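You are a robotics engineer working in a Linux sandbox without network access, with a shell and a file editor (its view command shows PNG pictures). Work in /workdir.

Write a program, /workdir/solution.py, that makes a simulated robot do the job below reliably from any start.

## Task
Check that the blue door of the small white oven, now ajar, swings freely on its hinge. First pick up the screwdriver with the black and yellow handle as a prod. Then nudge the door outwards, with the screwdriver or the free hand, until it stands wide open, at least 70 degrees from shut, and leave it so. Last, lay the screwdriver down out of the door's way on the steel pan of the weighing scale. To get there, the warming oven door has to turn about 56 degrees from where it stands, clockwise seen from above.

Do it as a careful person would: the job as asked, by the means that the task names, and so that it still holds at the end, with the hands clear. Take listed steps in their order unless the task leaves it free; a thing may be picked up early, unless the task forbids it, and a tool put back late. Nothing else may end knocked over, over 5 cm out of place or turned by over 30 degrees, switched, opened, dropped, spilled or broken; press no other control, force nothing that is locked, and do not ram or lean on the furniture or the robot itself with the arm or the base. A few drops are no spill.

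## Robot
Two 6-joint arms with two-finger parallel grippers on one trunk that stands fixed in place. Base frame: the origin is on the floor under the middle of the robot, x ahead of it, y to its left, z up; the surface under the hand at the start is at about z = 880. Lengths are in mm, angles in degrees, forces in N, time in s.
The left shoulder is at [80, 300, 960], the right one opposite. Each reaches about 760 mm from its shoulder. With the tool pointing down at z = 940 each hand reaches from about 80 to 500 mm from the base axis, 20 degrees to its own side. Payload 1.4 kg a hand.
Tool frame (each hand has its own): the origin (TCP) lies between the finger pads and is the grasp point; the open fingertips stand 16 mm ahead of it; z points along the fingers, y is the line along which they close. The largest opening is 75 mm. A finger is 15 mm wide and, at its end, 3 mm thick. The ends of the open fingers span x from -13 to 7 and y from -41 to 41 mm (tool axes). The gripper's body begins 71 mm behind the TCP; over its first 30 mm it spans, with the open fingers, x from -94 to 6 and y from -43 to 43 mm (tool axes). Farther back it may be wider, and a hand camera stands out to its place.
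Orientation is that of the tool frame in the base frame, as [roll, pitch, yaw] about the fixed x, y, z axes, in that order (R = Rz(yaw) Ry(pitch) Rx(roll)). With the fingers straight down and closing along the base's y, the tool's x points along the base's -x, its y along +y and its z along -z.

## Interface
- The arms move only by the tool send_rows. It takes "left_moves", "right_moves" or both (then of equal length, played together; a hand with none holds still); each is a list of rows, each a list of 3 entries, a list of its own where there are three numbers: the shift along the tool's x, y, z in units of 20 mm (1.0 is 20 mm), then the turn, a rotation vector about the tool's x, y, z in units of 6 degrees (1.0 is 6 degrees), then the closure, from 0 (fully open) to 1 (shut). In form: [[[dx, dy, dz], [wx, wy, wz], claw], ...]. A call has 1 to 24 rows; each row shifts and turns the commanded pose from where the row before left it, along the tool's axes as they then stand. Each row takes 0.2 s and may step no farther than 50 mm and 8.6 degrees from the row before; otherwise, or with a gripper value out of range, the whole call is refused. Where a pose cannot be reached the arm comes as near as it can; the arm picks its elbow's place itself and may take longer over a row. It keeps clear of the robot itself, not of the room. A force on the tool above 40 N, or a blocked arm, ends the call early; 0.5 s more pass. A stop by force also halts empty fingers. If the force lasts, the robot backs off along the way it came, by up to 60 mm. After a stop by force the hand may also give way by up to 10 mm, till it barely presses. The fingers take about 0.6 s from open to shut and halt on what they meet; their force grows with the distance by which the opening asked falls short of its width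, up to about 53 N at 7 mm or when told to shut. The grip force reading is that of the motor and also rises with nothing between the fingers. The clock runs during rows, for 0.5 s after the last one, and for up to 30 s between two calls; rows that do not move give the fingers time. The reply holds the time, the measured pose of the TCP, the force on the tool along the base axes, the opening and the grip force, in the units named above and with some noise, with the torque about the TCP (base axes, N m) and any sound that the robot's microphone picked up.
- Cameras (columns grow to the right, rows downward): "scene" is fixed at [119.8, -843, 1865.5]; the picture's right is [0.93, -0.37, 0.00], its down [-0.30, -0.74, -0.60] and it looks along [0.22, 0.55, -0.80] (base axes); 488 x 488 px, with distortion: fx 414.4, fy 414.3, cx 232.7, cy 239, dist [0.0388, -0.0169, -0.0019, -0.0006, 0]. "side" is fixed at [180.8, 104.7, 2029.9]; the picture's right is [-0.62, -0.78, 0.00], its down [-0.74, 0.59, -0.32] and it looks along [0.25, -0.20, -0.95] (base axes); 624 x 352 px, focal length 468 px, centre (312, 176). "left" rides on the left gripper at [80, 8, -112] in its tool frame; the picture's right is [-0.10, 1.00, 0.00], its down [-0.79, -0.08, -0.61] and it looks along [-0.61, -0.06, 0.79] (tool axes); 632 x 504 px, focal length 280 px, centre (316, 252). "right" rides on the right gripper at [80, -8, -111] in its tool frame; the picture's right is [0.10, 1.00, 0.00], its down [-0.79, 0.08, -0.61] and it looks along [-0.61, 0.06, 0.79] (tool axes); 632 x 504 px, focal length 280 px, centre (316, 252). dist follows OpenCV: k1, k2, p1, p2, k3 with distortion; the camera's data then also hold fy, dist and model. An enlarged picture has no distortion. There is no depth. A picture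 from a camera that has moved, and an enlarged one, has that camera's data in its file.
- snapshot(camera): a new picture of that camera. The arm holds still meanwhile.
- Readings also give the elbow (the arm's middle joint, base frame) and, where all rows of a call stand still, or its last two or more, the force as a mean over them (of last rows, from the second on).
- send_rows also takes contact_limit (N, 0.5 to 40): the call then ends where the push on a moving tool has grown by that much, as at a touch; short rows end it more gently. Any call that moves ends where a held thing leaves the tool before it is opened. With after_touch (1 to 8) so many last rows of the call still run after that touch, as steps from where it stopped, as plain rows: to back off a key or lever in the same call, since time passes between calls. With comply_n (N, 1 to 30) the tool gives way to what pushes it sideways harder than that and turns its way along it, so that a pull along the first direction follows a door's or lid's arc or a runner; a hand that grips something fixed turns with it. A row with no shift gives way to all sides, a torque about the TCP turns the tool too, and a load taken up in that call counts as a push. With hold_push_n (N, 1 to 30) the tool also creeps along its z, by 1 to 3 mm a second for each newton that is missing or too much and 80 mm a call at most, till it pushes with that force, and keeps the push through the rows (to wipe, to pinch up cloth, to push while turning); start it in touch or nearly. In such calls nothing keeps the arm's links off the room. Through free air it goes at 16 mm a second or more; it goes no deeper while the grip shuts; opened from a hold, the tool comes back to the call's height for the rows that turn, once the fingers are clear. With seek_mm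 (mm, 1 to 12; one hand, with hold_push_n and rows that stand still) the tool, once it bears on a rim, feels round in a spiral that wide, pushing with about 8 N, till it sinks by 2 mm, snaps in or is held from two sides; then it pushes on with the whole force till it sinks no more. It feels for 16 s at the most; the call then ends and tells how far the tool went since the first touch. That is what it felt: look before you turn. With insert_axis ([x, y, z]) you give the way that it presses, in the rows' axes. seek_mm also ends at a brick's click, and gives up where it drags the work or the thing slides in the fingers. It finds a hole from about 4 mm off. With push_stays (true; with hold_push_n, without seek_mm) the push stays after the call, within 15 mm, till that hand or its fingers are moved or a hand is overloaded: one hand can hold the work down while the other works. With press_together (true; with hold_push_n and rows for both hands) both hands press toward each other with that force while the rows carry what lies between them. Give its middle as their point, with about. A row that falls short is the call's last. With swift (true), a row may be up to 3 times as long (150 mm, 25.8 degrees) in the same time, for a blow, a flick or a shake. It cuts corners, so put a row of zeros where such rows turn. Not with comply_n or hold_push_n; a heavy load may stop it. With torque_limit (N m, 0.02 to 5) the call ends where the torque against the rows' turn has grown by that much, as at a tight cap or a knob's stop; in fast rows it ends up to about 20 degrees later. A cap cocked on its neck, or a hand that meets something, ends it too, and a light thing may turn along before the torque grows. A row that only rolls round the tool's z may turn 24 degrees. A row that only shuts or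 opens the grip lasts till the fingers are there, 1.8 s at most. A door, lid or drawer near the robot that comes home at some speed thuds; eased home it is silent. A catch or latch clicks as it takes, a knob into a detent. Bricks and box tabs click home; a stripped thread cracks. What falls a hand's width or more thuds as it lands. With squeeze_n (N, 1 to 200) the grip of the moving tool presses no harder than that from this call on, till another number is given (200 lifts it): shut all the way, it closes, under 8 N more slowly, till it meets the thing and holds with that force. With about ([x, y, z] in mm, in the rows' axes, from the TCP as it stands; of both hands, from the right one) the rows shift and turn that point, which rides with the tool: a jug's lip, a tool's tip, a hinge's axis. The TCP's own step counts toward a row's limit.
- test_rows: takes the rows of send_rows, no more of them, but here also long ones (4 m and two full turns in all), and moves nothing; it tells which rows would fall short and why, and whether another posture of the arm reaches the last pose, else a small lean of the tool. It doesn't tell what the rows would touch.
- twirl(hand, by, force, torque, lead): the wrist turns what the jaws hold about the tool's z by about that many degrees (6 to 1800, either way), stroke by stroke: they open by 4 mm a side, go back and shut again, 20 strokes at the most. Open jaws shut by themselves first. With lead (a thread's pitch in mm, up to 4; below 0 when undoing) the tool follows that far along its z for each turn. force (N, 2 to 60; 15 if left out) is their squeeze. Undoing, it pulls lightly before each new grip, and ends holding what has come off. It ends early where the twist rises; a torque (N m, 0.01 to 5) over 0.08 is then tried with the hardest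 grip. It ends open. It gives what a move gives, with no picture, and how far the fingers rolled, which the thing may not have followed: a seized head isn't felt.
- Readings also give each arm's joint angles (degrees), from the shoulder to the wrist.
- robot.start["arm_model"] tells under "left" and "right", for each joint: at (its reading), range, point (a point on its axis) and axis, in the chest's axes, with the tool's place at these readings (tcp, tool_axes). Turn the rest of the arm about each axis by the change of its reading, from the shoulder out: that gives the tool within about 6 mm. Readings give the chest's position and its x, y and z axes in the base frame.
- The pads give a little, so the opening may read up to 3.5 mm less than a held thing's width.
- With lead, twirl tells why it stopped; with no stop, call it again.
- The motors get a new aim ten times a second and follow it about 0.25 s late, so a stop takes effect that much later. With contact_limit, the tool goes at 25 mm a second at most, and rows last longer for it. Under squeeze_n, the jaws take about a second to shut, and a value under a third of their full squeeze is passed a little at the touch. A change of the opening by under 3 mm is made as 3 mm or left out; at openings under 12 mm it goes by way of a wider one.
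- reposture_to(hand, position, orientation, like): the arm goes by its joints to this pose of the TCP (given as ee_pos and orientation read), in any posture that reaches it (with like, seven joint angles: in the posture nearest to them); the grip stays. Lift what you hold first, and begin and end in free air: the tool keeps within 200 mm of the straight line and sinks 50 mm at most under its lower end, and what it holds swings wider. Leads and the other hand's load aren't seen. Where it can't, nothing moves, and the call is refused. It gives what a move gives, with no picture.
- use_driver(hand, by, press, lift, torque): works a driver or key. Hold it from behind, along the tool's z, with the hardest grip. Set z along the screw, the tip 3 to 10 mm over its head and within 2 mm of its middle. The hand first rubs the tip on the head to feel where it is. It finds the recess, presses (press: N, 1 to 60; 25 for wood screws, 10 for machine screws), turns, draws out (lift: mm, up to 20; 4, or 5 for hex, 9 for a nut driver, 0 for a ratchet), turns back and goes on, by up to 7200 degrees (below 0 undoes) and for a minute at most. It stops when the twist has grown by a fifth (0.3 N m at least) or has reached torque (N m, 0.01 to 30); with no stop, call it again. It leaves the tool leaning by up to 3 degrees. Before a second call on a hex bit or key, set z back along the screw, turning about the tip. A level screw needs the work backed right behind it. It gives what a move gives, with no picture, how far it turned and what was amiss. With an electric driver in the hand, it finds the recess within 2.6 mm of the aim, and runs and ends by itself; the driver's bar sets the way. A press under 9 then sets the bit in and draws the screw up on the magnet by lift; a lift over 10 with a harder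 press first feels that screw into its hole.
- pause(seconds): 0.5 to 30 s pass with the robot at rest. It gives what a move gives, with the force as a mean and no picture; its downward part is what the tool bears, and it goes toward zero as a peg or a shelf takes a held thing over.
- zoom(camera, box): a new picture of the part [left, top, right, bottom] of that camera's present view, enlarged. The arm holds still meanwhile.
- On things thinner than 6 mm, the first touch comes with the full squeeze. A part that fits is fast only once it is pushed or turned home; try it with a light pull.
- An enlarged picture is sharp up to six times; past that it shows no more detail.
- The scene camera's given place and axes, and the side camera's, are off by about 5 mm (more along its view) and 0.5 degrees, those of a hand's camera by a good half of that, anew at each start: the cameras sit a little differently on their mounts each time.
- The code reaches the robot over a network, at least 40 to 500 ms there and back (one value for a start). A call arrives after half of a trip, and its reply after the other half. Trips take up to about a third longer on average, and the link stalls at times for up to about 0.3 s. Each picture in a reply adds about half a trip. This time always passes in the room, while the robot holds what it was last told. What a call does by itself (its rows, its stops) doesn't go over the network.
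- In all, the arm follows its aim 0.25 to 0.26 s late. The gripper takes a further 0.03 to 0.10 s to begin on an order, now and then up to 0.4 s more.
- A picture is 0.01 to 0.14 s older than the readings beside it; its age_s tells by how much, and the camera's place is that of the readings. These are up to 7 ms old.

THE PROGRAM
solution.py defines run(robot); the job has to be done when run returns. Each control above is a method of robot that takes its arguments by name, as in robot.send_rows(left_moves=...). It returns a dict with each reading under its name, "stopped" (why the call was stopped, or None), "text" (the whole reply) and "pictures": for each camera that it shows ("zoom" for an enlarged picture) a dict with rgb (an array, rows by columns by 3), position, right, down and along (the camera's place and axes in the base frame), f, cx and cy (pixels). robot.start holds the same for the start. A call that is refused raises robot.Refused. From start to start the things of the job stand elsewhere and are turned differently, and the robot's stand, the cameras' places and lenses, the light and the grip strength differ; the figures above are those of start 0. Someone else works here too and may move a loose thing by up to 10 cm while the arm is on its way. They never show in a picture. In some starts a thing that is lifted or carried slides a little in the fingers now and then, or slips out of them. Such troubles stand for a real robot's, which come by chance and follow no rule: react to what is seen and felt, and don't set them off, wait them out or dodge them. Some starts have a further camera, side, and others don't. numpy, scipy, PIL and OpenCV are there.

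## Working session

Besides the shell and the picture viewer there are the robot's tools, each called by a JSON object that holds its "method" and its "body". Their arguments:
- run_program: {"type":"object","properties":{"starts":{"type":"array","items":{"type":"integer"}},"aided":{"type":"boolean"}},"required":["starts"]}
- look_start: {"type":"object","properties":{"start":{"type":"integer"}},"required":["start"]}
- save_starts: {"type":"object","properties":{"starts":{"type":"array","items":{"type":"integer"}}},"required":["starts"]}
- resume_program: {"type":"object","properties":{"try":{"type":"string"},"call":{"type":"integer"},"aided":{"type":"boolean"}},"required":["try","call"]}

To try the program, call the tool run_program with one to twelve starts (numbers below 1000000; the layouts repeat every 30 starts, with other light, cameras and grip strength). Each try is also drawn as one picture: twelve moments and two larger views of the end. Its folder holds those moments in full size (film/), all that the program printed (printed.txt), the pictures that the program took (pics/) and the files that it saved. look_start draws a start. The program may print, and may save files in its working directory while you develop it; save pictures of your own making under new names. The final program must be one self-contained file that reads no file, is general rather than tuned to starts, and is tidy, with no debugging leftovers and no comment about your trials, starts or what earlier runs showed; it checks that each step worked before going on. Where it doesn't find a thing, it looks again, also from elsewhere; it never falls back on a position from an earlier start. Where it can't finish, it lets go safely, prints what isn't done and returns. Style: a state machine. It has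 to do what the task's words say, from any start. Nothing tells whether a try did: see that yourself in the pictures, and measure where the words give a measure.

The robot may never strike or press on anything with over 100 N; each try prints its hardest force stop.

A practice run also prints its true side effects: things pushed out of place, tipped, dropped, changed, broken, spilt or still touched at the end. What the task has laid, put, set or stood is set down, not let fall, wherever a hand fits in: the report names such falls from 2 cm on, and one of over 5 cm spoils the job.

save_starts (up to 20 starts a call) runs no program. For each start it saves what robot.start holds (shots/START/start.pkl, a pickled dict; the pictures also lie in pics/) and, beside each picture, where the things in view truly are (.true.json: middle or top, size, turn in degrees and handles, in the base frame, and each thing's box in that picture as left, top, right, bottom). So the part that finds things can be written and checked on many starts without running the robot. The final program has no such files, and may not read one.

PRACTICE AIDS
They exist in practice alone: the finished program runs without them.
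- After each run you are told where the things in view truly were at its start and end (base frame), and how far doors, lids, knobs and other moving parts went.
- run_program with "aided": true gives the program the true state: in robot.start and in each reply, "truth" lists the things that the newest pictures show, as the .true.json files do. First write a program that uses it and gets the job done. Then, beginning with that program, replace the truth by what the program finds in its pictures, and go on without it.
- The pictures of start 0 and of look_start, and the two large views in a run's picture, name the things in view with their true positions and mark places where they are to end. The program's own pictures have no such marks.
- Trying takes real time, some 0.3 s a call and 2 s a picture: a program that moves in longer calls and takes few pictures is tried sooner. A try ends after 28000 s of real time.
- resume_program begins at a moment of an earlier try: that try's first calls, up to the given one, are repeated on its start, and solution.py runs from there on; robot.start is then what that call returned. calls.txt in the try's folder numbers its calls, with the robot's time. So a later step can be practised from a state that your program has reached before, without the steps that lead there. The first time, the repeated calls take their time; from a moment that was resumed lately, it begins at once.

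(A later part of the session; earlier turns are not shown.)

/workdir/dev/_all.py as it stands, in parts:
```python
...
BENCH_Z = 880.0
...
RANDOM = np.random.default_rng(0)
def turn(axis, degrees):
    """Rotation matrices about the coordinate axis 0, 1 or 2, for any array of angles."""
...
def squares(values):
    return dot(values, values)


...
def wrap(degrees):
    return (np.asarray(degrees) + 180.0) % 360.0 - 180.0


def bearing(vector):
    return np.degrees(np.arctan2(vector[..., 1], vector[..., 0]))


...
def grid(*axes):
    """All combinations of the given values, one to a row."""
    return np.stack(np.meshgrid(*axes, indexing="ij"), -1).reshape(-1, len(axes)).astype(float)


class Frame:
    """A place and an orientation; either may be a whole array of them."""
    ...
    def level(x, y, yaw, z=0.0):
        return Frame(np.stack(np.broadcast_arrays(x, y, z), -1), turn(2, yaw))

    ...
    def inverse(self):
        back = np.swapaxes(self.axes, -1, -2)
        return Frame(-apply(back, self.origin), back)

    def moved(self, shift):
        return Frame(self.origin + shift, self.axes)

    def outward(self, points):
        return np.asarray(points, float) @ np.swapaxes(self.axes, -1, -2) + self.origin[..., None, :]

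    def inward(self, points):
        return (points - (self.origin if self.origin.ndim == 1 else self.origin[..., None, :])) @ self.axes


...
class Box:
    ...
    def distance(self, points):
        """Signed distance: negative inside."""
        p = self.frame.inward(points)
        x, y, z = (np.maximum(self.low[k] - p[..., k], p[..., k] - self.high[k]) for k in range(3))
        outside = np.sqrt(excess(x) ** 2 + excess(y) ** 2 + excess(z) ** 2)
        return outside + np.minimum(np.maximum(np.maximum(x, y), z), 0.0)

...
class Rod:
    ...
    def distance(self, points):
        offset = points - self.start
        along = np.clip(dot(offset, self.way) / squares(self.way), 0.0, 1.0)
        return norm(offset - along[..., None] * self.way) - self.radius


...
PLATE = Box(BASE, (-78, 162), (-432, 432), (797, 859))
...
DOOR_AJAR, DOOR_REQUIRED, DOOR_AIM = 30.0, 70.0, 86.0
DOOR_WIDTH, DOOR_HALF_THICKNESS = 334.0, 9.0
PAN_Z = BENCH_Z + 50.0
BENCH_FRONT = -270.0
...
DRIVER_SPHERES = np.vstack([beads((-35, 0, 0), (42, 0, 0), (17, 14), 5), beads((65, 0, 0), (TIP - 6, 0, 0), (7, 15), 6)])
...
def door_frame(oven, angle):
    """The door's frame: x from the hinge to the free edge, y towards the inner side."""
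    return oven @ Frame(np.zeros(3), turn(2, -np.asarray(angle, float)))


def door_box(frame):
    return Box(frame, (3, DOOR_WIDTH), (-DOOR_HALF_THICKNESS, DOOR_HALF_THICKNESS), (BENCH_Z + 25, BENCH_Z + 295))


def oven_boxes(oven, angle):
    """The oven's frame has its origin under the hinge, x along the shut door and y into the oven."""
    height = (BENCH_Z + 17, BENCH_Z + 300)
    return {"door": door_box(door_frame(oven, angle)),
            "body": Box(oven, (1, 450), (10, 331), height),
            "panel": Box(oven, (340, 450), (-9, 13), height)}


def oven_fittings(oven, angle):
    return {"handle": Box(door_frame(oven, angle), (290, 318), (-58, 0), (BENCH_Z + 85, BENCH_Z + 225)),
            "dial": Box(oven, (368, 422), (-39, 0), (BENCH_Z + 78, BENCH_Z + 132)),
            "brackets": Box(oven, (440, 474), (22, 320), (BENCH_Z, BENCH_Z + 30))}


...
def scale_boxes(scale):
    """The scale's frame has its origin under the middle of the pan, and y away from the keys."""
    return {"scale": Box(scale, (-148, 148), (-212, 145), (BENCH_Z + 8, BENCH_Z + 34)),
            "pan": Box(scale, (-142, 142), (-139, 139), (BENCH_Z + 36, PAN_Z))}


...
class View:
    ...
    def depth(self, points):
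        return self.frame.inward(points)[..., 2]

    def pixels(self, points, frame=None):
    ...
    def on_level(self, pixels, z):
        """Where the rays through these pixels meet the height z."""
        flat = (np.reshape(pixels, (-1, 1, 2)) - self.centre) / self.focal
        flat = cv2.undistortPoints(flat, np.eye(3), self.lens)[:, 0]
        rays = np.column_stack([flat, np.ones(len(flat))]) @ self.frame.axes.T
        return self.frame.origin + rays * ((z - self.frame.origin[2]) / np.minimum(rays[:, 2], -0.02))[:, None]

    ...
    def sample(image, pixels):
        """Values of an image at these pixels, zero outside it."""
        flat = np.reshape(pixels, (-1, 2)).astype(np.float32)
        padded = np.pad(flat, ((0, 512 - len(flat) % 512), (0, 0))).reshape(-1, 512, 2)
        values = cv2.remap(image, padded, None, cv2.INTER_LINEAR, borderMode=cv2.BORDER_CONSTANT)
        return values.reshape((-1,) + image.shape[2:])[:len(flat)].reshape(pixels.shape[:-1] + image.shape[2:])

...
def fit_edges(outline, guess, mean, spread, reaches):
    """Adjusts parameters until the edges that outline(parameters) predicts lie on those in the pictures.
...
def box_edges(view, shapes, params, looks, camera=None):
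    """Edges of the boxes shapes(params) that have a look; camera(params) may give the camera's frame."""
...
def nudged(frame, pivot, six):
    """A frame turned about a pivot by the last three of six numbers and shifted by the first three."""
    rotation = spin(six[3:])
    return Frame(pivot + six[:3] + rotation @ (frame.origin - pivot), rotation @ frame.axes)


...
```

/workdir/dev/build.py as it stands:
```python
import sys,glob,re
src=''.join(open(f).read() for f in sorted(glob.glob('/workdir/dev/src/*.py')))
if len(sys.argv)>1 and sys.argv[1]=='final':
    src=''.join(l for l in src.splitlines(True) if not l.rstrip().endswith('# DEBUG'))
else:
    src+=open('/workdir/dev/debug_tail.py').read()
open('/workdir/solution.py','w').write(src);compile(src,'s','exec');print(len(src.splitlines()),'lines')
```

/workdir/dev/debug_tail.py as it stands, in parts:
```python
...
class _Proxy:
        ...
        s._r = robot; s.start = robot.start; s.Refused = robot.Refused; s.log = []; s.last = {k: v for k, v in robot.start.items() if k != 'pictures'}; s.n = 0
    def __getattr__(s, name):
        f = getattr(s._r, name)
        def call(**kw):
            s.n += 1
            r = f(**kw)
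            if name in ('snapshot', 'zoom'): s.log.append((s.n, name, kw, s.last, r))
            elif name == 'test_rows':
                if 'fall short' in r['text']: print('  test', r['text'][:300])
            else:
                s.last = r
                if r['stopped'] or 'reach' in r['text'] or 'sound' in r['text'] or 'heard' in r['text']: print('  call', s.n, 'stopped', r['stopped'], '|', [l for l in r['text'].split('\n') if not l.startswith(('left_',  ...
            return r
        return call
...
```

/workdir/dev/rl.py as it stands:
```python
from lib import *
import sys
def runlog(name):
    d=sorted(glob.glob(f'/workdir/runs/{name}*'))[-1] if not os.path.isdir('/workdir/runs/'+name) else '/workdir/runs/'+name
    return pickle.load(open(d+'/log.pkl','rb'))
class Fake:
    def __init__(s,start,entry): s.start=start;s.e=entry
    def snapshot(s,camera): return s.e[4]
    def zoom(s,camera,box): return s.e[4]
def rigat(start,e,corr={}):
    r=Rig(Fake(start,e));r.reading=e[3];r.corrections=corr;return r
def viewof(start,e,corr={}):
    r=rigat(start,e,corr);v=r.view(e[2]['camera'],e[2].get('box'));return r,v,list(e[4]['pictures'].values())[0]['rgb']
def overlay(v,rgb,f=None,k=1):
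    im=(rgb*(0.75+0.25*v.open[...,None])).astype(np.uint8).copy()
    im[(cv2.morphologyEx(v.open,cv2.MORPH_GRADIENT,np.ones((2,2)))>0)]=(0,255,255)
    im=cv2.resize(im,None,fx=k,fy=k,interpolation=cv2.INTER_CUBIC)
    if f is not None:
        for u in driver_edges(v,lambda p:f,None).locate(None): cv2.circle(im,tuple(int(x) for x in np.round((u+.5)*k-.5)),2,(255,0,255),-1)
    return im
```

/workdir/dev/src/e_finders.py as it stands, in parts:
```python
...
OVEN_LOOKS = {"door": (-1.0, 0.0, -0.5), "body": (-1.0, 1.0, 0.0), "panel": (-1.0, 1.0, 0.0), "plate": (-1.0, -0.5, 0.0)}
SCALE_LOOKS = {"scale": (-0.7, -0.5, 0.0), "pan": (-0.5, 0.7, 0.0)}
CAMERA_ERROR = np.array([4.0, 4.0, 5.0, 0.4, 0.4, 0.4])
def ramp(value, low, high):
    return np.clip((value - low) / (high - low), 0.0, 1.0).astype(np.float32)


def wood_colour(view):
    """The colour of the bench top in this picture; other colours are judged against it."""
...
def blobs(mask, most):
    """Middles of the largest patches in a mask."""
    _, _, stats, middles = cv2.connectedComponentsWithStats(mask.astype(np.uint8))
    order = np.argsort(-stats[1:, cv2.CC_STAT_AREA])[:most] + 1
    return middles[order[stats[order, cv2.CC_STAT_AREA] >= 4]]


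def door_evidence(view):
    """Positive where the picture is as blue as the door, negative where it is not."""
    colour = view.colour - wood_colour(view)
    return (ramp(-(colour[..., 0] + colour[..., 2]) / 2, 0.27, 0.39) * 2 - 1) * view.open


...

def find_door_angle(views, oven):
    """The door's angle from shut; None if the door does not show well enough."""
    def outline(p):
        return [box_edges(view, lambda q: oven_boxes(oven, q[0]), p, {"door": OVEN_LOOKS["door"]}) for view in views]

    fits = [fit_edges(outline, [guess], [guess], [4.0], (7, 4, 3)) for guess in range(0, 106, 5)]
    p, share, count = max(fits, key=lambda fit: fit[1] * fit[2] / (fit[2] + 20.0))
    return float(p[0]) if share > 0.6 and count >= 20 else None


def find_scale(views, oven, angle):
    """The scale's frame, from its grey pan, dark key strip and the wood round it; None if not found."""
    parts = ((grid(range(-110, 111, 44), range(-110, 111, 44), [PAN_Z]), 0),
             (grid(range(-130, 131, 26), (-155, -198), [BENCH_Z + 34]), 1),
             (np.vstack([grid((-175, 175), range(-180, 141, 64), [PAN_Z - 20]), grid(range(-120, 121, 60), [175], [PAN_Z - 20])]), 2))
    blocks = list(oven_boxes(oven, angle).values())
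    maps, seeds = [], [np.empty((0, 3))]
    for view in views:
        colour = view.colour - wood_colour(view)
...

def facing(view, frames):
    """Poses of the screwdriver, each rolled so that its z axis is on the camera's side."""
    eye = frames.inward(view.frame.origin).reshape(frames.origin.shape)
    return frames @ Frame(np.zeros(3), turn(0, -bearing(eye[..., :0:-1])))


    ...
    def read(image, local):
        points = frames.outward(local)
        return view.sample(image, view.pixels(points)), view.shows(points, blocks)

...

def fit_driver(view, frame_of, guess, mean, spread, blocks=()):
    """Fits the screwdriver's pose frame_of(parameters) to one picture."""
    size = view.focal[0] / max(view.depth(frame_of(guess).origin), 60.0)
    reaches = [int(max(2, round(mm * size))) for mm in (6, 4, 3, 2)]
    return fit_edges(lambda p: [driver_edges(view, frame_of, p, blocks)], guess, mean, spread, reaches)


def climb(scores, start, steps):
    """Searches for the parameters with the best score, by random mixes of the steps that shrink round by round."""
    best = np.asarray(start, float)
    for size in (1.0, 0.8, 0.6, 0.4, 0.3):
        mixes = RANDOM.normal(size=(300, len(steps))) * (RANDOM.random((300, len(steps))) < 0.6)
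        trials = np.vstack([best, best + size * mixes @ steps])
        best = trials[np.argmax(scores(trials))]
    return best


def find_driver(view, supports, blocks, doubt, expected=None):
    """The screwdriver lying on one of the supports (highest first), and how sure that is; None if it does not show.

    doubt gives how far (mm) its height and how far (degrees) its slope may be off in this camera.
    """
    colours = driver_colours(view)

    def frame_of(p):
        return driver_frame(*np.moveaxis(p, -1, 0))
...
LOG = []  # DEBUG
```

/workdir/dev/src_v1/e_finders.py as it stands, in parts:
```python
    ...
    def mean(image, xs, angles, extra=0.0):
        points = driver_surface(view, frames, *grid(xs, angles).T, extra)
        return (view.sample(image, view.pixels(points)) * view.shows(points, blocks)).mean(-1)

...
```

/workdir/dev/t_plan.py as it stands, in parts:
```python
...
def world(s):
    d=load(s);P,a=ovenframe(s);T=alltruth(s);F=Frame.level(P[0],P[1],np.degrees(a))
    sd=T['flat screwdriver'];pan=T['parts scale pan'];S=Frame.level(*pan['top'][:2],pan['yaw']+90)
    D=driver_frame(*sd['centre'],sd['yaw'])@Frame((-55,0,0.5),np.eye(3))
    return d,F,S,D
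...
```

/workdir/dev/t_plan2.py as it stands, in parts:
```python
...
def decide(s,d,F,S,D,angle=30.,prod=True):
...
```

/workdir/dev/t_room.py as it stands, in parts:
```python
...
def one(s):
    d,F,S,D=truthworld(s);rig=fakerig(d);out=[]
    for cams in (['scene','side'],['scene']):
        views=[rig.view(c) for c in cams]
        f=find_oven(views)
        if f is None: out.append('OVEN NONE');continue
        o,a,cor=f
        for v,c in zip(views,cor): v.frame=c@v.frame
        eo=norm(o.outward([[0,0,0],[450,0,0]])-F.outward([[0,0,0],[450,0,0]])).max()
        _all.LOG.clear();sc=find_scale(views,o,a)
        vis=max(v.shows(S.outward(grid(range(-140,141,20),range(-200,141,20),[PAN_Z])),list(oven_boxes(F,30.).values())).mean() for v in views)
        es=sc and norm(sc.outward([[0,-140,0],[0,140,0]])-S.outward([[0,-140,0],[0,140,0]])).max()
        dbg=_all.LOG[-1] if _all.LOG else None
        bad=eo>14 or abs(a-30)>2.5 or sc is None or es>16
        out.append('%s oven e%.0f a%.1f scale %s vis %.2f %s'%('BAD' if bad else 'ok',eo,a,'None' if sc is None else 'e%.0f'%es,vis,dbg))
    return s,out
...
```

```bash
cd /workdir/dev && python3 - <<'EOF'
p='/workdir/dev/src/e_finders.py';s=open(p).read()
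a=s.index('def door_evidence(view):');b=s.index('def find_door_angle(')
s=s[:a]+'''def peaks(poses, scores, apart, most):
    """The poses with the best scores that differ from each other by about this much or more."""
    found = []
    while len(found) < most and np.isfinite(scores).any():
        found.append(poses[np.argmax(scores)])
        scores = np.where(squares((poses - found[-1]) / apart) < 1.0, -np.inf, scores)
    return found


def climb(scores, start, steps):
    """Searches for the parameters with the best score, by random mixes of the steps that shrink round by round."""
    best = np.asarray(start, float)
    for size in (1.0, 0.8, 0.6, 0.4, 0.3):
        mixes = RANDOM.normal(size=(300, len(steps))) * (RANDOM.random((300, len(steps))) < 0.6)
        trials = np.vstack([best, best + size * mixes @ steps])
        best = trials[np.argmax(scores(trials))]
    return best


def door_evidence(view):
    """Positive where the picture is as blue as the door, zero where it may be the door in shade, else negative."""
    colour = view.colour - wood_colour(view)
    blueness = -(colour[..., 0] + colour[..., 2]) / 2
    blue = ramp(blueness, 0.27, 0.39)
    return (blue + np.maximum(blue, ramp(blueness, 0.1, 0.2) * ramp(-colour[..., 1], 0.4, 0.7)) - 1) * view.open


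def door_scores(view, frames, evidence):
    """How much blue each of these door poses would explain, in door areas."""
    evidence = cv2.resize(evidence, None, fx=0.25, fy=0.25, interpolation=cv2.INTER_AREA)
    corners = door_box(frames).corners()
    area = DOOR_WIDTH * 270.0 * (view.focal[0] / 4 / view.depth(corners).mean()) ** 2
    mask, scores = np.zeros(evidence.shape, np.uint8), []
    for outline in np.round(((view.pixels(corners) + 0.5) / 4 - 0.5) * 16).astype(np.int32):
        mask[:] = 0
        cv2.fillConvexPoly(mask, cv2.convexHull(outline), 1, shift=4)
        scores.append(evidence[mask > 0].sum())
    return np.array(scores) / area


def find_oven(views):
    """The oven's frame, the door's angle, and a correction for each camera; None if not found."""
    maps = [door_evidence(view) for view in views]

    def doors(poses):
        return Frame.level(*poses.T) @ Frame((-DOOR_WIDTH / 2, 0.0, 0.0), np.eye(3))

    def scores(poses):
        return sum(door_scores(view, doors(poses), evidence) for view, evidence in zip(views, maps))

    def shapes(p):
        return {**oven_boxes(Frame.level(*p[:3]), p[3]), "plate": PLATE}

    def camera(i):
        return lambda p: nudged(views[i].frame, views[i].frame.origin, p[4 + 6 * i:10 + 6 * i])

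    def outline(p):
        return [box_edges(view, shapes, p, OVEN_LOOKS, camera(i)) for i, view in enumerate(views)]

    seeds = [view.on_level(middle, BENCH_Z + 160)[0] * (1, 1, 0) for view, evidence in zip(views, maps)
             for middle in blobs(cv2.erode(evidence, np.ones((3, 3))) > 0.3, 2)]
    if not seeds:
        return None
    poses = np.vstack([seed + grid(range(-160, 161, 40), range(-160, 161, 40), range(0, 180, 12)) for seed in seeds])
    fits = []
    for pose in peaks(poses, scores(poses), (70.0, 70.0, 20.0), 5):
        pose = climb(scores, pose, np.diag([15.0, 15.0, 5.0]))
        # A slab looks the same from both ends; the hinge is at the end that puts the robot before the oven.
        door = min((doors(pose + (0, 0, flip)) for flip in (0, 180)),
                   key=lambda frame: door_frame(frame, -DOOR_AJAR).inward(np.zeros(3))[1])
        guess = np.r_[door.origin[:2], bearing(door.axes[:, 0]) + DOOR_AJAR, DOOR_AJAR, np.zeros(6 * len(views))]
        spread = np.r_[40.0, 40.0, 6.0, 3.0, np.tile(CAMERA_ERROR, len(views))]
        p, share, count = fit_edges(outline, guess, guess, spread, (12, 10, 7, 5, 3, 3))
        LOG.append((p[:3], round(float(scores(pose[None])[0]), 2), round(float(share), 2), count))  # DEBUG
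        if share > 0.4 and scores(pose[None])[0] > 0.04:
            fits.append((share * share * count, p))
    if not fits:
        return None
    _, p = max(fits, key=lambda fit: fit[0])
    return Frame.level(*p[:3]), p[3], [camera(i)(p) @ view.frame.inverse() for i, view in enumerate(views)]


'''+s[b:]
a=s.index('def find_scale(');b=s.index('def facing(')
s=s[:a]+'''def scale_evidence(view, blocks):
    """Where the picture looks like the steel pan, like the dark key strip, and unlike the pan; from -1 to 1."""
    colour = view.colour - wood_colour(view)
    pan = ramp(-colour[..., 0], 0.08, 0.16) * ramp(colour[..., 1], -0.55, -0.3)
    strip = ramp(-(colour[..., 0] + colour[..., 2]) / 2, 0.2, 0.27) * ramp(-colour[..., 1], 0.15, 0.35)
    visible = view.open.copy()
    for box in blocks:
        cv2.fillConvexPoly(visible, cv2.convexHull(view.pixels(box.corners()).astype(np.int32)), 0.0)
    return [(2 * likeness - 1) * visible for likeness in (pan, strip, 1 - pan)]


def find_scale(views, oven, angle):
    """The frame of the scale, which stands somewhere on the bench beside the oven; None if not found."""
    blocks = oven_boxes(oven, angle)
    maps = [scale_evidence(view, blocks.values()) for view in views]
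    parts = (grid(range(-120, 121, 48), range(-120, 121, 48), [PAN_Z]),
             grid(range(-130, 131, 26), (-155, -198), [BENCH_Z + 34]),
             np.vstack([grid((-165, 165), range(-180, 141, 64), [PAN_Z]), grid(range(-120, 121, 60), [165], [PAN_Z])]))

    def scores(poses):
        frames = oven @ Frame.level(*poses.T)
        return sum(view.sample(image, view.pixels(frames.outward(points))).mean(-1)
                   for view, images in zip(views, maps) for image, points in zip(images, parts))

    def shapes(p):
        return {**scale_boxes(oven @ Frame.level(*p)), **blocks}

    def outline(p):
        return [box_edges(view, shapes, p, SCALE_LOOKS) for view in views]

    poses = grid(range(500, 1201, 28), range(-150, 301, 28), range(-180, 180, 12))
    fits = []
    for pose in peaks(poses, scores(poses), (40.0, 40.0, 15.0), 6):
        pose = climb(scores, pose, np.diag([8.0, 8.0, 3.0]))
        p, share, count = fit_edges(outline, pose, pose, (20.0, 20.0, 5.0), (12, 8, 5, 3, 3))
        LOG.append((p, round(float(scores(p[None])[0]), 2), round(float(share), 2), count))  # DEBUG
        if scores(p[None])[0] > 0.8 and share > 0.45 and count >= 30:
            fits.append((share + 0.2 * scores(p[None])[0], p))
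    return oven @ Frame.level(*max(fits, key=lambda fit: fit[0])[1]) if fits else None


'''+s[b:]
a=s.index('def climb(',s.index('def fit_driver('));b=s.index('def find_driver(')
s=s[:a]+s[b:]
open(p,'w').write(s)
p='/workdir/dev/t_room.py';s=open(p).read()
s=s.replace("dbg=_all.LOG[-1] if _all.LOG else None","dbg=sorted([l[1:] for l in _all.LOG],key=lambda l:-l[1])[:3]")
s=s.replace("        f=find_oven(views)\n        if f is None: out.append('OVEN NONE');continue","        _all.LOG.clear();f=find_oven(views)\n        if f is None: out.append('OVEN NONE %s'%_all.LOG);continue")
open(p,'w').write(s)
EOF
time OMP_NUM_THREADS=1 OPENBLAS_NUM_THREADS=1 python3 t_room.py
```

```text
12 ok oven e4 a29.9 scale e5 vis 0.99 [(4.23, 0.74, 246), (4.22, 0.74, 247), (4.23, 0.74, 246)] | BAD oven e12 a30.3 scale e19 vis 0.77 [(1.96, 0.75, 110), (1.96, 0.75, 110), (1.97, 0.75, 110)]
21 ok oven e3 a30.0 scale e2 vis 1.00 [(4.39, 0.76, 289), (4.39, 0.76, 289), (4.39, 0.76, 289)] | BAD oven e4 a30.0 scale e26 vis 0.79 [(1.38, 0.55, 112), (1.38, 0.54, 112), (1.38, 0.54, 112)]
226 ok oven e9 a29.7 scale e10 vis 0.98 [(5.11, 0.87, 277), (5.11, 0.87, 277), (5.11, 0.86, 277)] | BAD oven e15 a29.6 scale e14 vis 0.98 [(2.88, 0.82, 165), (2.88, 0.82, 165), (2.88, 0.82, 165)]
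240 ok oven e5 a30.1 scale e4 vis 0.86 [(3.94, 0.77, 259), (3.94, 0.77, 259), (3.94, 0.77, 260)] | BAD oven e16 a29.9 scale e16 vis 0.85 [(2.25, 0.68, 118), (2.23, 0.67, 117), (2.24, 0.65, 119)]
4 of 140
real	1m36.291s
user	3m3.532s
sys	0m5.568s
```

```bash
cd /workdir && python3 - <<'EOF'
p='/workdir/dev/build.py';s=open(p).read()
s=s.replace("    src+=open('/workdir/dev/debug_tail.py').read()","    src+='\\nFLAGS = %r\\n'%(sys.argv[1:],)+open('/workdir/dev/debug_tail.py').read()")
open(p,'w').write(s)
p='/workdir/dev/debug_tail.py';s=open(p).read()
s=s.replace("    def __getattr__(s, name):","        if 'noside' in FLAGS: s.start = {**robot.start, 'pictures': {k: v for k, v in robot.start['pictures'].items() if k != 'side'}}\n    def __getattr__(s, name):")
open(p,'w').write(s)
EOF
python3 dev/build.py noside
```

```text
1676 lines
```

{"method": "run_program", "body": {"starts": [71,72,74,75,78,83,85,86,87,89]}}

```text
start 71: the program ran to its end; ended at 81 s after 40 calls; force stops 0; side effects: none; picture: runs/018_start71/film.png
truly, at the start (base frame, mm): flat screwdriver middle [513.0, -324.0, 895.0], turned -111.0 degrees; warming oven door middle [753.0, -141.0, 1037.0], turned to 30.0 degrees (shut 0.0, open 100.0); parts scale pan top [360.0, -643.0, 930.0], turned 135.0 degrees; scale power key middle [190.0, -558.0, 914.0], slid to -0.0 (shut 0.0, open 2.0); scale tare key middle [155.0, -593.0, 914.0], slid to -0.0 (shut 0.0, open 2.0); parts scale middle [335.0, -618.0, 905.0], turned 135.0 degrees; skirted relay middle [71.0, -679.0, 903.0], turned 135.0 degrees; skirted relay middle [21.0, -728.0, 903.0], turned 135.0 degrees; relay tester middle [131.0, -838.0, 911.0], turned 135.0 degrees; skirted relay middle [-28.0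, -778.0, 903.0], turned 135.0 degrees; warming oven dial middle [622.0, -361.0, 985.0], turned to 0.0 degrees (shut 0.0, open 135.0)
truly, at the end (base frame, mm): flat screwdriver middle [349.0, -622.0, 945.0], turned 62.0 degrees; warming oven door middle [798.0, 23.0, 1037.0], turned to 89.9 degrees (shut 0.0, open 100.0); parts scale pan top [360.0, -643.0, 930.0], turned 135.0 degrees
truly, parts that move: warming oven door turns from 0 (shut) to 100 (open) degrees: 30 at the start, 30 to 89.9 on the way, 89.9 at the end; scale power key slides from 0 (shut) to 2 (open) mm: -0 at the start, -0 to -0 on the way, -0 at the end; scale tare key slides from 0 (shut) to 2 (open) mm: -0 at the start, -0 to -0 on the way, -0 at the end; warming oven dial turns from 0 (shut) to 135 (open) degrees: 0 at the start, 0 to 0 on the way, 0 at the end; left checking bench drawer slides from 0 (shut) to 465 (open) mm: 0 at the start, 0 to 0 on the way, 0 at the end
survey assess choose reach aim choose reach aim grasp check_grip line_up push check_door check_grip lay withdraw survey assess report

start 72: the program ran to its end; ended at 76 s after 36 calls; force stops 0; side effects: none; picture: runs/018_start72/film.png
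truly, at the start (base frame, mm): flat screwdriver middle [450.0, -306.0, 895.0], turned -114.0 degrees; warming oven door middle [753.0, -141.0, 1037.0], turned to 30.0 degrees (shut 0.0, open 100.0); parts scale pan top [307.0, -595.0, 930.0], turned 134.0 degrees; parts scale middle [283.0, -569.0, 905.0], turned 134.0 degrees; left checking bench drawer middle [594.0, -351.0, 757.0], slid to 0.0 (shut 0.0, open 465.0); warming oven dial middle [623.0, -361.0, 985.0], turned to 0.0 degrees (shut 0.0, open 135.0); skirted relay middle [71.0, -679.0, 903.0], turned 135.0 degrees
truly, at the end (base frame, mm): flat screwdriver middle [325.0, -567.0, 945.0], turned 103.0 degrees; warming oven door middle [791.0, 16.0, 1037.0], turned to 86.7 degrees (shut 0.0, open 100.0); parts scale pan top [307.0, -595.0, 930.0], turned 134.0 degrees
truly, parts that move: warming oven door turns from 0 (shut) to 100 (open) degrees: 30 at the start, 30 to 86.7 on the way, 86.7 at the end; left checking bench drawer slides from 0 (shut) to 465 (open) mm: 0 at the start, 0 to 0 on the way, 0 at the end; warming oven dial turns from 0 (shut) to 135 (open) degrees: 0 at the start, 0 to 0 on the way, 0 at the end; middle checking bench drawer slides from 0 (shut) to 465 (open) mm: 0 at the start, 0 to 0 on the way, 0 at the end; relay test key slides from 0 (shut) to 2 (open) mm: -0 at the start, -0 to -0 on the way, -0 at the end
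survey assess choose reach aim grasp check_grip line_up push check_door check_grip lay withdraw survey assess report

start 74: the program ran to its end; ended at 78 s after 34 calls; force stops 0; side effects: none; picture: runs/018_start74/film.png
truly, at the start (base frame, mm): flat screwdriver middle [517.0, -234.0, 895.0], turned -37.0 degrees; warming oven door middle [789.0, -106.0, 1037.0], turned to 30.0 degrees (shut 0.0, open 100.0); parts scale pan top [385.0, -598.0, 930.0], turned 135.0 degrees; scale power key middle [216.0, -513.0, 914.0], slid to -0.0 (shut 0.0, open 2.0); scale tare key middle [180.0, -548.0, 914.0], slid to -0.0 (shut 0.0, open 2.0); parts scale middle [361.0, -573.0, 905.0], turned 135.0 degrees; left checking bench drawer middle [629.0, -315.0, 757.0], slid to 0.0 (shut 0.0, open 465.0); warming oven dial middle [658.0, -326.0, 985.0], turned to 0.0 degrees (shut 0.0, open 135.0); skirted relay middle [106.0, -643.0, 903.0], turned 135.0 degrees
truly, at the end (base frame, mm): flat screwdriver middle [416.0, -600.0, 945.0], turned -13.0 degrees; warming oven door middle [822.0, 46.0, 1037.0], turned to 84.5 degrees (shut 0.0, open 100.0); parts scale pan top [385.0, -598.0, 930.0], turned 135.0 degrees
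truly, parts that move: warming oven door turns from 0 (shut) to 100 (open) degrees: 30 at the start, 30 to 84.5 on the way, 84.5 at the end; scale power key slides from 0 (shut) to 2 (open) mm: -0 at the start, -0 to -0 on the way, -0 at the end; scale tare key slides from 0 (shut) to 2 (open) mm: -0 at the start, -0 to -0 on the way, -0 at the end; left checking bench drawer slides from 0 (shut) to 465 (open) mm: 0 at the start, 0 to 0 on the way, 0 at the end; warming oven dial turns from 0 (shut) to 135 (open) degrees: 0 at the start, 0 to 0 on the way, 0 at the end; relay test key slides from 0 (shut) to 2 (open) mm: -0 at the start, -0 to -0 on the way, -0 at the end; middle checking bench drawer slides from 0 (shut) to 465 (open) mm: 0 at the start, 0 to 0 on the way, 0 at the end
survey assess choose reach aim grasp check_grip line_up push check_door check_grip lay withdraw survey assess report

start 75: the program ran to its end; ended at 69 s after 35 calls; force stops 0; side effects: none; picture: runs/018_start75/film.png
truly, at the start (base frame, mm): flat screwdriver middle [487.0, -392.0, 895.0], turned -7.0 degrees; warming oven door middle [683.0, -212.0, 1037.0], turned to 30.0 degrees (shut 0.0, open 100.0); parts scale pan top [223.0, -647.0, 930.0], turned 135.0 degrees; parts scale middle [198.0, -622.0, 905.0], turned 135.0 degrees; scale power key middle [53.0, -562.0, 914.0], slid to -0.0 (shut 0.0, open 2.0); scale tare key middle [18.0, -598.0, 914.0], slid to -0.0 (shut 0.0, open 2.0); skirted relay middle [0.0, -750.0, 903.0], turned 135.0 degrees; skirted relay middle [-49.0, -799.0, 903.0], turned 135.0 degrees; relay test key middle [18.0, -866.0, 930.0], slid to -0.0 (shut 0.0, open 2.0); warming oven dial middle [552.0, -432.0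, 985.0], turned to 0.0 degrees (shut 0.0, open 135.0); relay tester middle [60.0, -909.0, 911.0], turned 135.0 degrees; red reject bin middle [403.0, -856.0, 942.0], turned 135.0 degrees; skirted relay middle [-99.0, -849.0, 903.0], turned 135.0 degrees; left checking bench drawer middle [523.0, -421.0, 757.0], slid to 0.0 (shut 0.0, open 465.0); middle checking bench drawer middle [48.0, -896.0, 757.0], slid to 0.0 (shut 0.0, open 465.0)
truly, at the end (base frame, mm): flat screwdriver middle [262.0, -640.0, 945.0], turned -16.0 degrees; warming oven door middle [723.0, -52.0, 1037.0], turned to 87.8 degrees (shut 0.0, open 100.0); parts scale pan top [223.0, -647.0, 930.0], turned 135.0 degrees
truly, parts that move: warming oven door turns from 0 (shut) to 100 (open) degrees: 30 at the start, 30 to 87.8 on the way, 87.8 at the end; scale power key slides from 0 (shut) to 2 (open) mm: -0 at the start, -0 to -0 on the way, -0 at the end; scale tare key slides from 0 (shut) to 2 (open) mm: -0 at the start, -0 to -0 on the way, -0 at the end; relay test key slides from 0 (shut) to 2 (open) mm: -0 at the start, -0 to -0 on the way, -0 at the end; warming oven dial turns from 0 (shut) to 135 (open) degrees: 0 at the start, 0 to 0 on the way, 0 at the end; left checking bench drawer slides from 0 (shut) to 465 (open) mm: 0 at the start, 0 to 0 on the way, 0 at the end; middle checking bench drawer slides from 0 (shut) to 465 (open) mm: 0 at the start, 0 to 0 on the way, 0 at the end
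survey assess choose reach aim grasp check_grip line_up push check_door check_grip lay withdraw survey assess report

start 78: the program ran to its end; ended at 71 s after 35 calls; force stops 0; side effects: none; picture: runs/018_start78/film.png
truly, at the start (base frame, mm): flat screwdriver middle [486.0, -378.0, 895.0], turned 60.0 degrees; warming oven door middle [789.0, -176.0, 1037.0], turned to 30.0 degrees (shut 0.0, open 100.0); parts scale pan top [328.0, -611.0, 930.0], turned 135.0 degrees; scale power key middle [158.0, -526.0, 914.0], slid to -0.0 (shut 0.0, open 2.0); scale tare key middle [123.0, -561.0, 914.0], slid to -0.0 (shut 0.0, open 2.0); parts scale middle [303.0, -586.0, 905.0], turned 135.0 degrees; skirted relay middle [106.0, -714.0, 903.0], turned 135.0 degrees; skirted relay middle [57.0, -764.0, 903.0], turned 135.0 degrees; relay test key middle [124.0, -831.0, 930.0], slid to -0.0 (shut 0.0, open 2.0); skirted relay middle [7.0, -813.0, 903.0], turned 135.0 degrees; relay tester middle [166.0, -873.0, 911.0], turned 135.0 degrees; middle checking bench drawer middle [154.0, -861.0, 757.0], slid to 0.0 (shut 0.0, open 465.0); red reject bin middle [508.0, -820.0, 942.0], turned 135.0 degrees
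truly, at the end (base frame, mm): flat screwdriver middle [340.0, -625.0, 945.0], turned 2.0 degrees; warming oven door middle [823.0, -23.0, 1037.0], turned to 84.9 degrees (shut 0.0, open 100.0); parts scale pan top [328.0, -611.0, 930.0], turned 135.0 degrees
truly, parts that move: warming oven door turns from 0 (shut) to 100 (open) degrees: 30 at the start, 30 to 84.9 on the way, 84.9 at the end; scale power key slides from 0 (shut) to 2 (open) mm: -0 at the start, -0 to -0 on the way, -0 at the end; scale tare key slides from 0 (shut) to 2 (open) mm: -0 at the start, -0 to -0 on the way, -0 at the end; relay test key slides from 0 (shut) to 2 (open) mm: -0 at the start, -0 to -0 on the way, -0 at the end; middle checking bench drawer slides from 0 (shut) to 465 (open) mm: 0 at the start, 0 to 0 on the way, 0 at the end; warming oven dial turns from 0 (shut) to 135 (open) degrees: 0 at the start, 0 to 0 on the way, 0 at the end; left checking bench drawer slides from 0 (shut) to 465 (open) mm: 0 at the start, 0 to 0 on the way, 0 at the end
survey assess choose reach aim grasp check_grip line_up push check_door check_grip lay withdraw survey assess report

start 83: the program ran to its end; ended at 77 s after 36 calls; force stops 0; side effects: none; picture: runs/018_start83/film.png
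truly, at the start (base frame, mm): flat screwdriver middle [480.0, -306.0, 895.0], turned -35.0 degrees; warming oven door middle [718.0, -176.0, 1037.0], turned to 30.0 degrees (shut 0.0, open 100.0); parts scale pan top [362.0, -677.0, 930.0], turned 135.0 degrees; scale power key middle [192.0, -593.0, 914.0], slid to -0.0 (shut 0.0, open 2.0); scale tare key middle [157.0, -628.0, 914.0], slid to -0.0 (shut 0.0, open 2.0); parts scale middle [337.0, -653.0, 905.0], turned 135.0 degrees; skirted relay middle [35.0, -714.0, 903.0], turned 135.0 degrees; relay tester middle [95.0, -873.0, 911.0], turned 135.0 degrees; warming oven dial middle [587.0, -396.0, 985.0], turned to 0.0 degrees (shut 0.0, open 135.0)
truly, at the end (base frame, mm): flat screwdriver middle [345.0, -675.0, 945.0], turned 64.0 degrees; warming oven door middle [754.0, -21.0, 1037.0], turned to 86.0 degrees (shut 0.0, open 100.0); parts scale pan top [362.0, -677.0, 930.0], turned 135.0 degrees
truly, parts that move: warming oven door turns from 0 (shut) to 100 (open) degrees: 30 at the start, 30 to 86 on the way, 86 at the end; scale power key slides from 0 (shut) to 2 (open) mm: -0 at the start, -0 to -0 on the way, -0 at the end; scale tare key slides from 0 (shut) to 2 (open) mm: -0 at the start, -0 to -0 on the way, -0 at the end; warming oven dial turns from 0 (shut) to 135 (open) degrees: 0 at the start, 0 to 0 on the way, 0 at the end; left checking bench drawer slides from 0 (shut) to 465 (open) mm: 0 at the start, 0 to 0 on the way, 0 at the end
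survey assess choose reach aim grasp check_grip line_up push check_door check_grip lay withdraw survey assess report

start 85: the program ran to its end; ended at 96 s after 42 calls; force stops 0; side effects: none; picture: runs/018_start85/film.png
truly, at the start (base frame, mm): flat screwdriver middle [467.0, -364.0, 895.0], turned 70.0 degrees; warming oven door middle [718.0, -176.0, 1037.0], turned to 30.0 degrees (shut 0.0, open 100.0); parts scale pan top [281.0, -634.0, 930.0], turned 135.0 degrees; scale power key middle [111.0, -549.0, 914.0], slid to -0.0 (shut 0.0, open 2.0); parts scale middle [256.0, -610.0, 905.0], turned 135.0 degrees; scale tare key middle [76.0, -585.0, 914.0], slid to -0.0 (shut 0.0, open 2.0); skirted relay middle [35.0, -714.0, 903.0], turned 135.0 degrees; skirted relay middle [-14.0, -764.0, 903.0], turned 135.0 degrees; relay tester middle [95.0, -873.0, 911.0], turned 135.0 degrees; skirted relay middle [-64.0, -813.0, 903.0], turned 135.0 degrees; warming oven dial middle [587.0, -396.0, 985.0], turned to 0.0 degrees (shut 0.0, open 135.0); red reject bin middle [461.0, -843.0, 942.0], turned 135.0 degrees
truly, at the end (base frame, mm): flat screwdriver middle [300.0, -629.0, 945.0], turned -3.0 degrees; warming oven door middle [753.0, -23.0, 1037.0], turned to 85.1 degrees (shut 0.0, open 100.0); parts scale pan top [281.0, -634.0, 930.0], turned 135.0 degrees
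truly, parts that move: warming oven door turns from 0 (shut) to 100 (open) degrees: 30 at the start, 30 to 85.1 on the way, 85.1 at the end; scale power key slides from 0 (shut) to 2 (open) mm: -0 at the start, -0 to -0 on the way, -0 at the end; scale tare key slides from 0 (shut) to 2 (open) mm: -0 at the start, -0 to -0 on the way, -0 at the end; warming oven dial turns from 0 (shut) to 135 (open) degrees: 0 at the start, 0 to 0 on the way, 0 at the end; left checking bench drawer slides from 0 (shut) to 465 (open) mm: 0 at the start, 0 to 0 on the way, 0 at the end
survey assess choose reach aim choose reach aim grasp check_grip line_up push check_door check_grip lay lay withdraw survey assess report

start 86: the program ran to its end; ended at 78 s after 42 calls; force stops 0; side effects: none; picture: runs/018_start86/film.png
truly, at the start (base frame, mm): flat screwdriver middle [445.0, -407.0, 895.0], turned -29.0 degrees; warming oven door middle [647.0, -247.0, 1037.0], turned to 30.0 degrees (shut 0.0, open 100.0); parts scale pan top [228.0, -723.0, 930.0], turned 135.0 degrees; scale power key middle [58.0, -638.0, 914.0], slid to -0.0 (shut 0.0, open 2.0); parts scale middle [203.0, -698.0, 905.0], turned 135.0 degrees; scale tare key middle [23.0, -673.0, 914.0], slid to -0.0 (shut 0.0, open 2.0); skirted relay middle [-35.0, -785.0, 903.0], turned 135.0 degrees; warming oven dial middle [516.0, -467.0, 985.0], turned to 0.0 degrees (shut 0.0, open 135.0); skirted relay middle [-85.0, -834.0, 903.0], turned 135.0 degrees; left checking bench drawer middle [488.0, -457.0, 757.0], slid to 0.0 (shut 0.0, open 465.0); relay test key middle [-18.0, -902.0, 930.0], slid to -0.0 (shut 0.0, open 2.0); relay tester middle [25.0, -944.0, 911.0], turned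 135.0 degrees
truly, at the end (base frame, mm): flat screwdriver middle [224.0, -742.0, 937.0], turned -89.0 degrees; warming oven door middle [682.0, -93.0, 1037.0], turned to 85.3 degrees (shut 0.0, open 100.0); parts scale pan top [228.0, -723.0, 930.0], turned 135.0 degrees
truly, parts that move: warming oven door turns from 0 (shut) to 100 (open) degrees: 30 at the start, 30 to 85.3 on the way, 85.3 at the end; scale power key slides from 0 (shut) to 2 (open) mm: -0 at the start, -0 to -0 on the way, -0 at the end; scale tare key slides from 0 (shut) to 2 (open) mm: -0 at the start, -0 to -0 on the way, -0 at the end; warming oven dial turns from 0 (shut) to 135 (open) degrees: 0 at the start, 0 to 0 on the way, 0 at the end; left checking bench drawer slides from 0 (shut) to 465 (open) mm: 0 at the start, 0 to 0 on the way, 0 at the end; relay test key slides from 0 (shut) to 2 (open) mm: -0 at the start, -0 to -0 on the way, -0 at the end
survey assess choose reach aim choose reach aim grasp check_grip line_up push check_door check_grip lay withdraw survey assess report

start 87: the program ran to its end; ended at 73 s after 35 calls; force stops 0; side effects: none; picture: runs/018_start87/film.png
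truly, at the start (base frame, mm): flat screwdriver middle [571.0, -306.0, 895.0], turned -39.0 degrees; warming oven door middle [753.0, -141.0, 1037.0], turned to 30.0 degrees (shut 0.0, open 100.0); parts scale pan top [402.0, -637.0, 930.0], turned 135.0 degrees; scale power key middle [233.0, -552.0, 914.0], slid to -0.0 (shut 0.0, open 2.0); scale tare key middle [197.0, -588.0, 914.0], slid to -0.0 (shut 0.0, open 2.0); parts scale middle [378.0, -612.0, 905.0], turned 135.0 degrees; skirted relay middle [71.0, -679.0, 903.0], turned 135.0 degrees; skirted relay middle [21.0, -728.0, 903.0], turned 135.0 degrees; relay tester middle [131.0, -838.0, 911.0], turned 135.0 degrees; skirted relay middle [-28.0, -778.0, 903.0], turned 135.0 degrees; middle checking bench drawer middle [119.0, -826.0, 757.0], slid to 0.0 (shut 0.0, open 465.0); warming oven dial middle [622.0, -361.0, 985.0], turned to 0.0 degrees (shut 0.0, open 135.0)
truly, at the end (base frame, mm): flat screwdriver middle [405.0, -648.0, 945.0], turned -90.0 degrees; warming oven door middle [791.0, 16.0, 1037.0], turned to 86.9 degrees (shut 0.0, open 100.0); parts scale pan top [402.0, -637.0, 930.0], turned 135.0 degrees
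truly, parts that move: warming oven door turns from 0 (shut) to 100 (open) degrees: 30 at the start, 30 to 86.9 on the way, 86.9 at the end; scale power key slides from 0 (shut) to 2 (open) mm: -0 at the start, -0 to -0 on the way, -0 at the end; scale tare key slides from 0 (shut) to 2 (open) mm: -0 at the start, -0 to -0 on the way, -0 at the end; middle checking bench drawer slides from 0 (shut) to 465 (open) mm: 0 at the start, 0 to 0 on the way, 0 at the end; warming oven dial turns from 0 (shut) to 135 (open) degrees: 0 at the start, 0 to 0 on the way, 0 at the end; left checking bench drawer slides from 0 (shut) to 465 (open) mm: 0 at the start, 0 to 0 on the way, 0 at the end; relay test key slides from 0 (shut) to 2 (open) mm: -0 at the start, -0 to -0 on the way, -0 at the end
survey assess choose reach aim grasp check_grip line_up push check_door check_grip lay withdraw survey assess report

start 89: the program ran to its end; ended at 101 s after 43 calls; force stops 0; side effects: none; picture: runs/018_start89/film.png
truly, at the start (base frame, mm): flat screwdriver middle [463.0, -480.0, 895.0], turned -70.0 degrees; warming oven door middle [718.0, -176.0, 1037.0], turned to 30.0 degrees (shut 0.0, open 100.0); parts scale pan top [370.0, -723.0, 930.0], turned 135.0 degrees; scale power key middle [200.0, -639.0, 914.0], slid to -0.0 (shut 0.0, open 2.0); scale tare key middle [165.0, -674.0, 914.0], slid to -0.0 (shut 0.0, open 2.0); skirted relay middle [35.0, -714.0, 903.0], turned 135.0 degrees; parts scale middle [345.0, -699.0, 905.0], turned 135.0 degrees; skirted relay middle [-14.0, -764.0, 903.0], turned 135.0 degrees; relay test key middle [53.0, -831.0, 930.0], slid to -0.0 (shut 0.0, open 2.0); relay tester middle [95.0, -873.0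, 911.0], turned 135.0 degrees; skirted relay middle [-64.0, -813.0, 903.0], turned 135.0 degrees; middle checking bench drawer middle [83.0, -861.0, 757.0], slid to 0.0 (shut 0.0, open 465.0); warming oven dial middle [587.0, -396.0, 985.0], turned to 0.0 degrees (shut 0.0, open 135.0)
truly, at the end (base frame, mm): flat screwdriver middle [340.0, -726.0, 945.0], turned -166.0 degrees; warming oven door middle [748.0, -29.0, 1037.0], turned to 82.6 degrees (shut 0.0, open 100.0); parts scale pan top [370.0, -723.0, 930.0], turned 135.0 degrees
truly, parts that move: warming oven door turns from 0 (shut) to 100 (open) degrees: 30 at the start, 30 to 82.6 on the way, 82.6 at the end; scale power key slides from 0 (shut) to 2 (open) mm: -0 at the start, -0 to -0 on the way, -0 at the end; scale tare key slides from 0 (shut) to 2 (open) mm: -0 at the start, -0 to -0 on the way, -0 at the end; relay test key slides from 0 (shut) to 2 (open) mm: -0 at the start, -0 to -0 on the way, -0 at the end; middle checking bench drawer slides from 0 (shut) to 465 (open) mm: 0 at the start, 0 to 0 on the way, 0 at the end; warming oven dial turns from 0 (shut) to 135 (open) degrees: 0 at the start, 0 to 0 on the way, 0 at the end; left checking bench drawer slides from 0 (shut) to 465 (open) mm: 0 at the start, 0 to 0 on the way, 0 at the end
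survey assess choose reach aim choose reach aim grasp check_grip line_up push check_door check_grip lay withdraw survey assess report
```

```bash
cd /workdir/dev && cat t_plan2.py; grep -h "seen" ../runs/01[128]_start*/debug.txt | python3 -c "
import sys,re
for l in sys.stdin:
    v=[float(x) for x in re.findall(r'-?\d+\.?\d*',l)]
    if len(v)>=6 and (v[0]**2+v[1]**2)**.5>20: print(v)
"
```

```text
from t_plan import *
def desc(pk):
    g=pk.grip.load.inverse();side='A' if g.axes[0,0]<0 else 'B'
    return '%s %s pitch %3.0f roll %3.0f twist %3.0f x %3.0f op %2.0f pick %.1f'%(pk.arm.name[0],side,np.degrees(np.arcsin(g.axes[0,2])),np.degrees(np.arcsin(abs(g.axes[2,1]))),np.degrees(np.arcsin(abs(g.axes[0,1]))),g.origin[0],pk.opening,pk.cost)
def decide(s,d,F,S,D,angle=30.,prod=True):
    R=Arm('right',d);L=Arm('left',d)
    ql=L.joints_in(d);qr=R.joints_in(d);eye=np.array(d['pictures']['scene']['position'])
    if s%30==5: ql=standby_posture(Room(F,30.,S,R.rods(R.links(qr))),L,ql,eye)
    room=Room(F,angle,S,L.rods(L.links(ql)));t0=time.time();rooms={R:room,L:Room(F,angle,S,R.rods(R.links(qr)))}
    pk,c=choose_pick(room,R,D,[],prod);rel='';c2=None
    if c>EASY_JOB:
        sp=in_the_open(Room(F,angle,S,[]),R,prod);p2,c2=choose_relay(rooms,D,[],sp);rel='(relay %.1f)'%c2
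        if c2+4<c:
            pk=p2;t,_=plan_laying(rooms[pk.arm],pk.arm,pk.grip,sp);ly=t@pk.grip.load
            D2=driver_frame(*ly.origin,bearing(ly.axes[:,0]));p3,c3=choose_pick(room,R,D2,[],prod)
            rel='RELAY %.1f -> %s %.0f then %.1f'%(c2,F.inward(ly.origin)[:2].round(),wrap(bearing(ly.axes[:,0])-bearing(F.axes[:,0])),c3)
    if pk is None: return 'NONE'
    t1=time.time();A=pk.arm
    p=next(plan_transit(rooms[A],A,qr if A is R else ql,A.solve(pk.hover),Grip(pk.opening,None)),None);t2=time.time()
    return ' '.join([desc(pk),'all %.1f'%c,'gap %.0f'%rooms[A].gaps(A,A.solve(D@pk.grip.load.inverse()),Grip(pk.opening,None),('bench',)).min(),'' if p is not None else 'NO TRANSIT','%.1fs %.1fs'%(t1-t0,t2-t1),rel])
if __name__=='__main__':
  for s in ([int(x) for x in sys.argv[1:]] or range(30)):
    print(s,decide(s,*world(s)),flush=True)
[-4.9, 47.5, -4.1, 1.9, -2.1, 0.3]
[6.0, 64.3, 14.5, 0.6, -3.0, 4.1]
[80.2, -7.0, 1.0, 0.1, -0.0, -0.3]
[-68.4, -4.2, -3.5, 1.1, 1.9, -2.8]
[15.1, -60.5, -8.5, 4.3, 5.1, 3.9]
[-3.3, 46.5, 3.5, 3.6, -1.4, -2.3]
[54.5, -0.2, 2.8, 2.0, -0.7, 4.0]
[11.7, 51.2, -0.6, 1.7, 2.7, -0.4]
[-46.9, 44.1, -3.0, 1.5, 0.5, -2.1]
```

```bash
cd /workdir/dev && cat > t_cover.py <<'EOF'
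from t_plan2 import *
import multiprocessing as mp, _all
def cases(n):
    rng=np.random.default_rng(5);out=[]
    for s in range(30):
        d,F,S,D=world(s);k=0
        shapes=[*oven_boxes(F,30.).values(),oven_fittings(F,30.)['brackets'],*scale_boxes(S).values()]
        while k<n:
            r=rng.uniform(40,100);a=rng.uniform(0,360);sh=r*turn(2,a)[:,0];E=D.moved(sh)
            pts=E.outward(DRIVER_SPHERES[:,:3]);rad=np.r_[DRIVER_SPHERES[:5,3],np.full(6,3.)]
            if min((b.distance(pts)-rad).min() for b in shapes)<3: continue
            if F.inward(pts)[:,1].min()<BENCH_FRONT+5: continue
            out.append((s,sh));k+=1
    return out
def one(c):
    s,sh=c;d,F,S,D=world(s);E=D.moved(sh)
    return s,sh.round(),F.inward(E.origin)[:2].round(),round(float(wrap(bearing(E.axes[:,0])-bearing(F.axes[:,0])))),decide(s,d,F,S,E)
if __name__=='__main__':
    with mp.Pool(2) as p:
        for r in p.imap(one,cases(int(sys.argv[1]))): print(*r,flush=True)
EOF
OMP_NUM_THREADS=1 OPENBLAS_NUM_THREADS=1 timeout 570 python3 t_cover.py 10 > cover.txt; wc -l cover.txt; grep -c RELAY cover.txt; grep "NONE\|NO TRANSIT" cover.txt
```

```text
300 cover.txt
58
```

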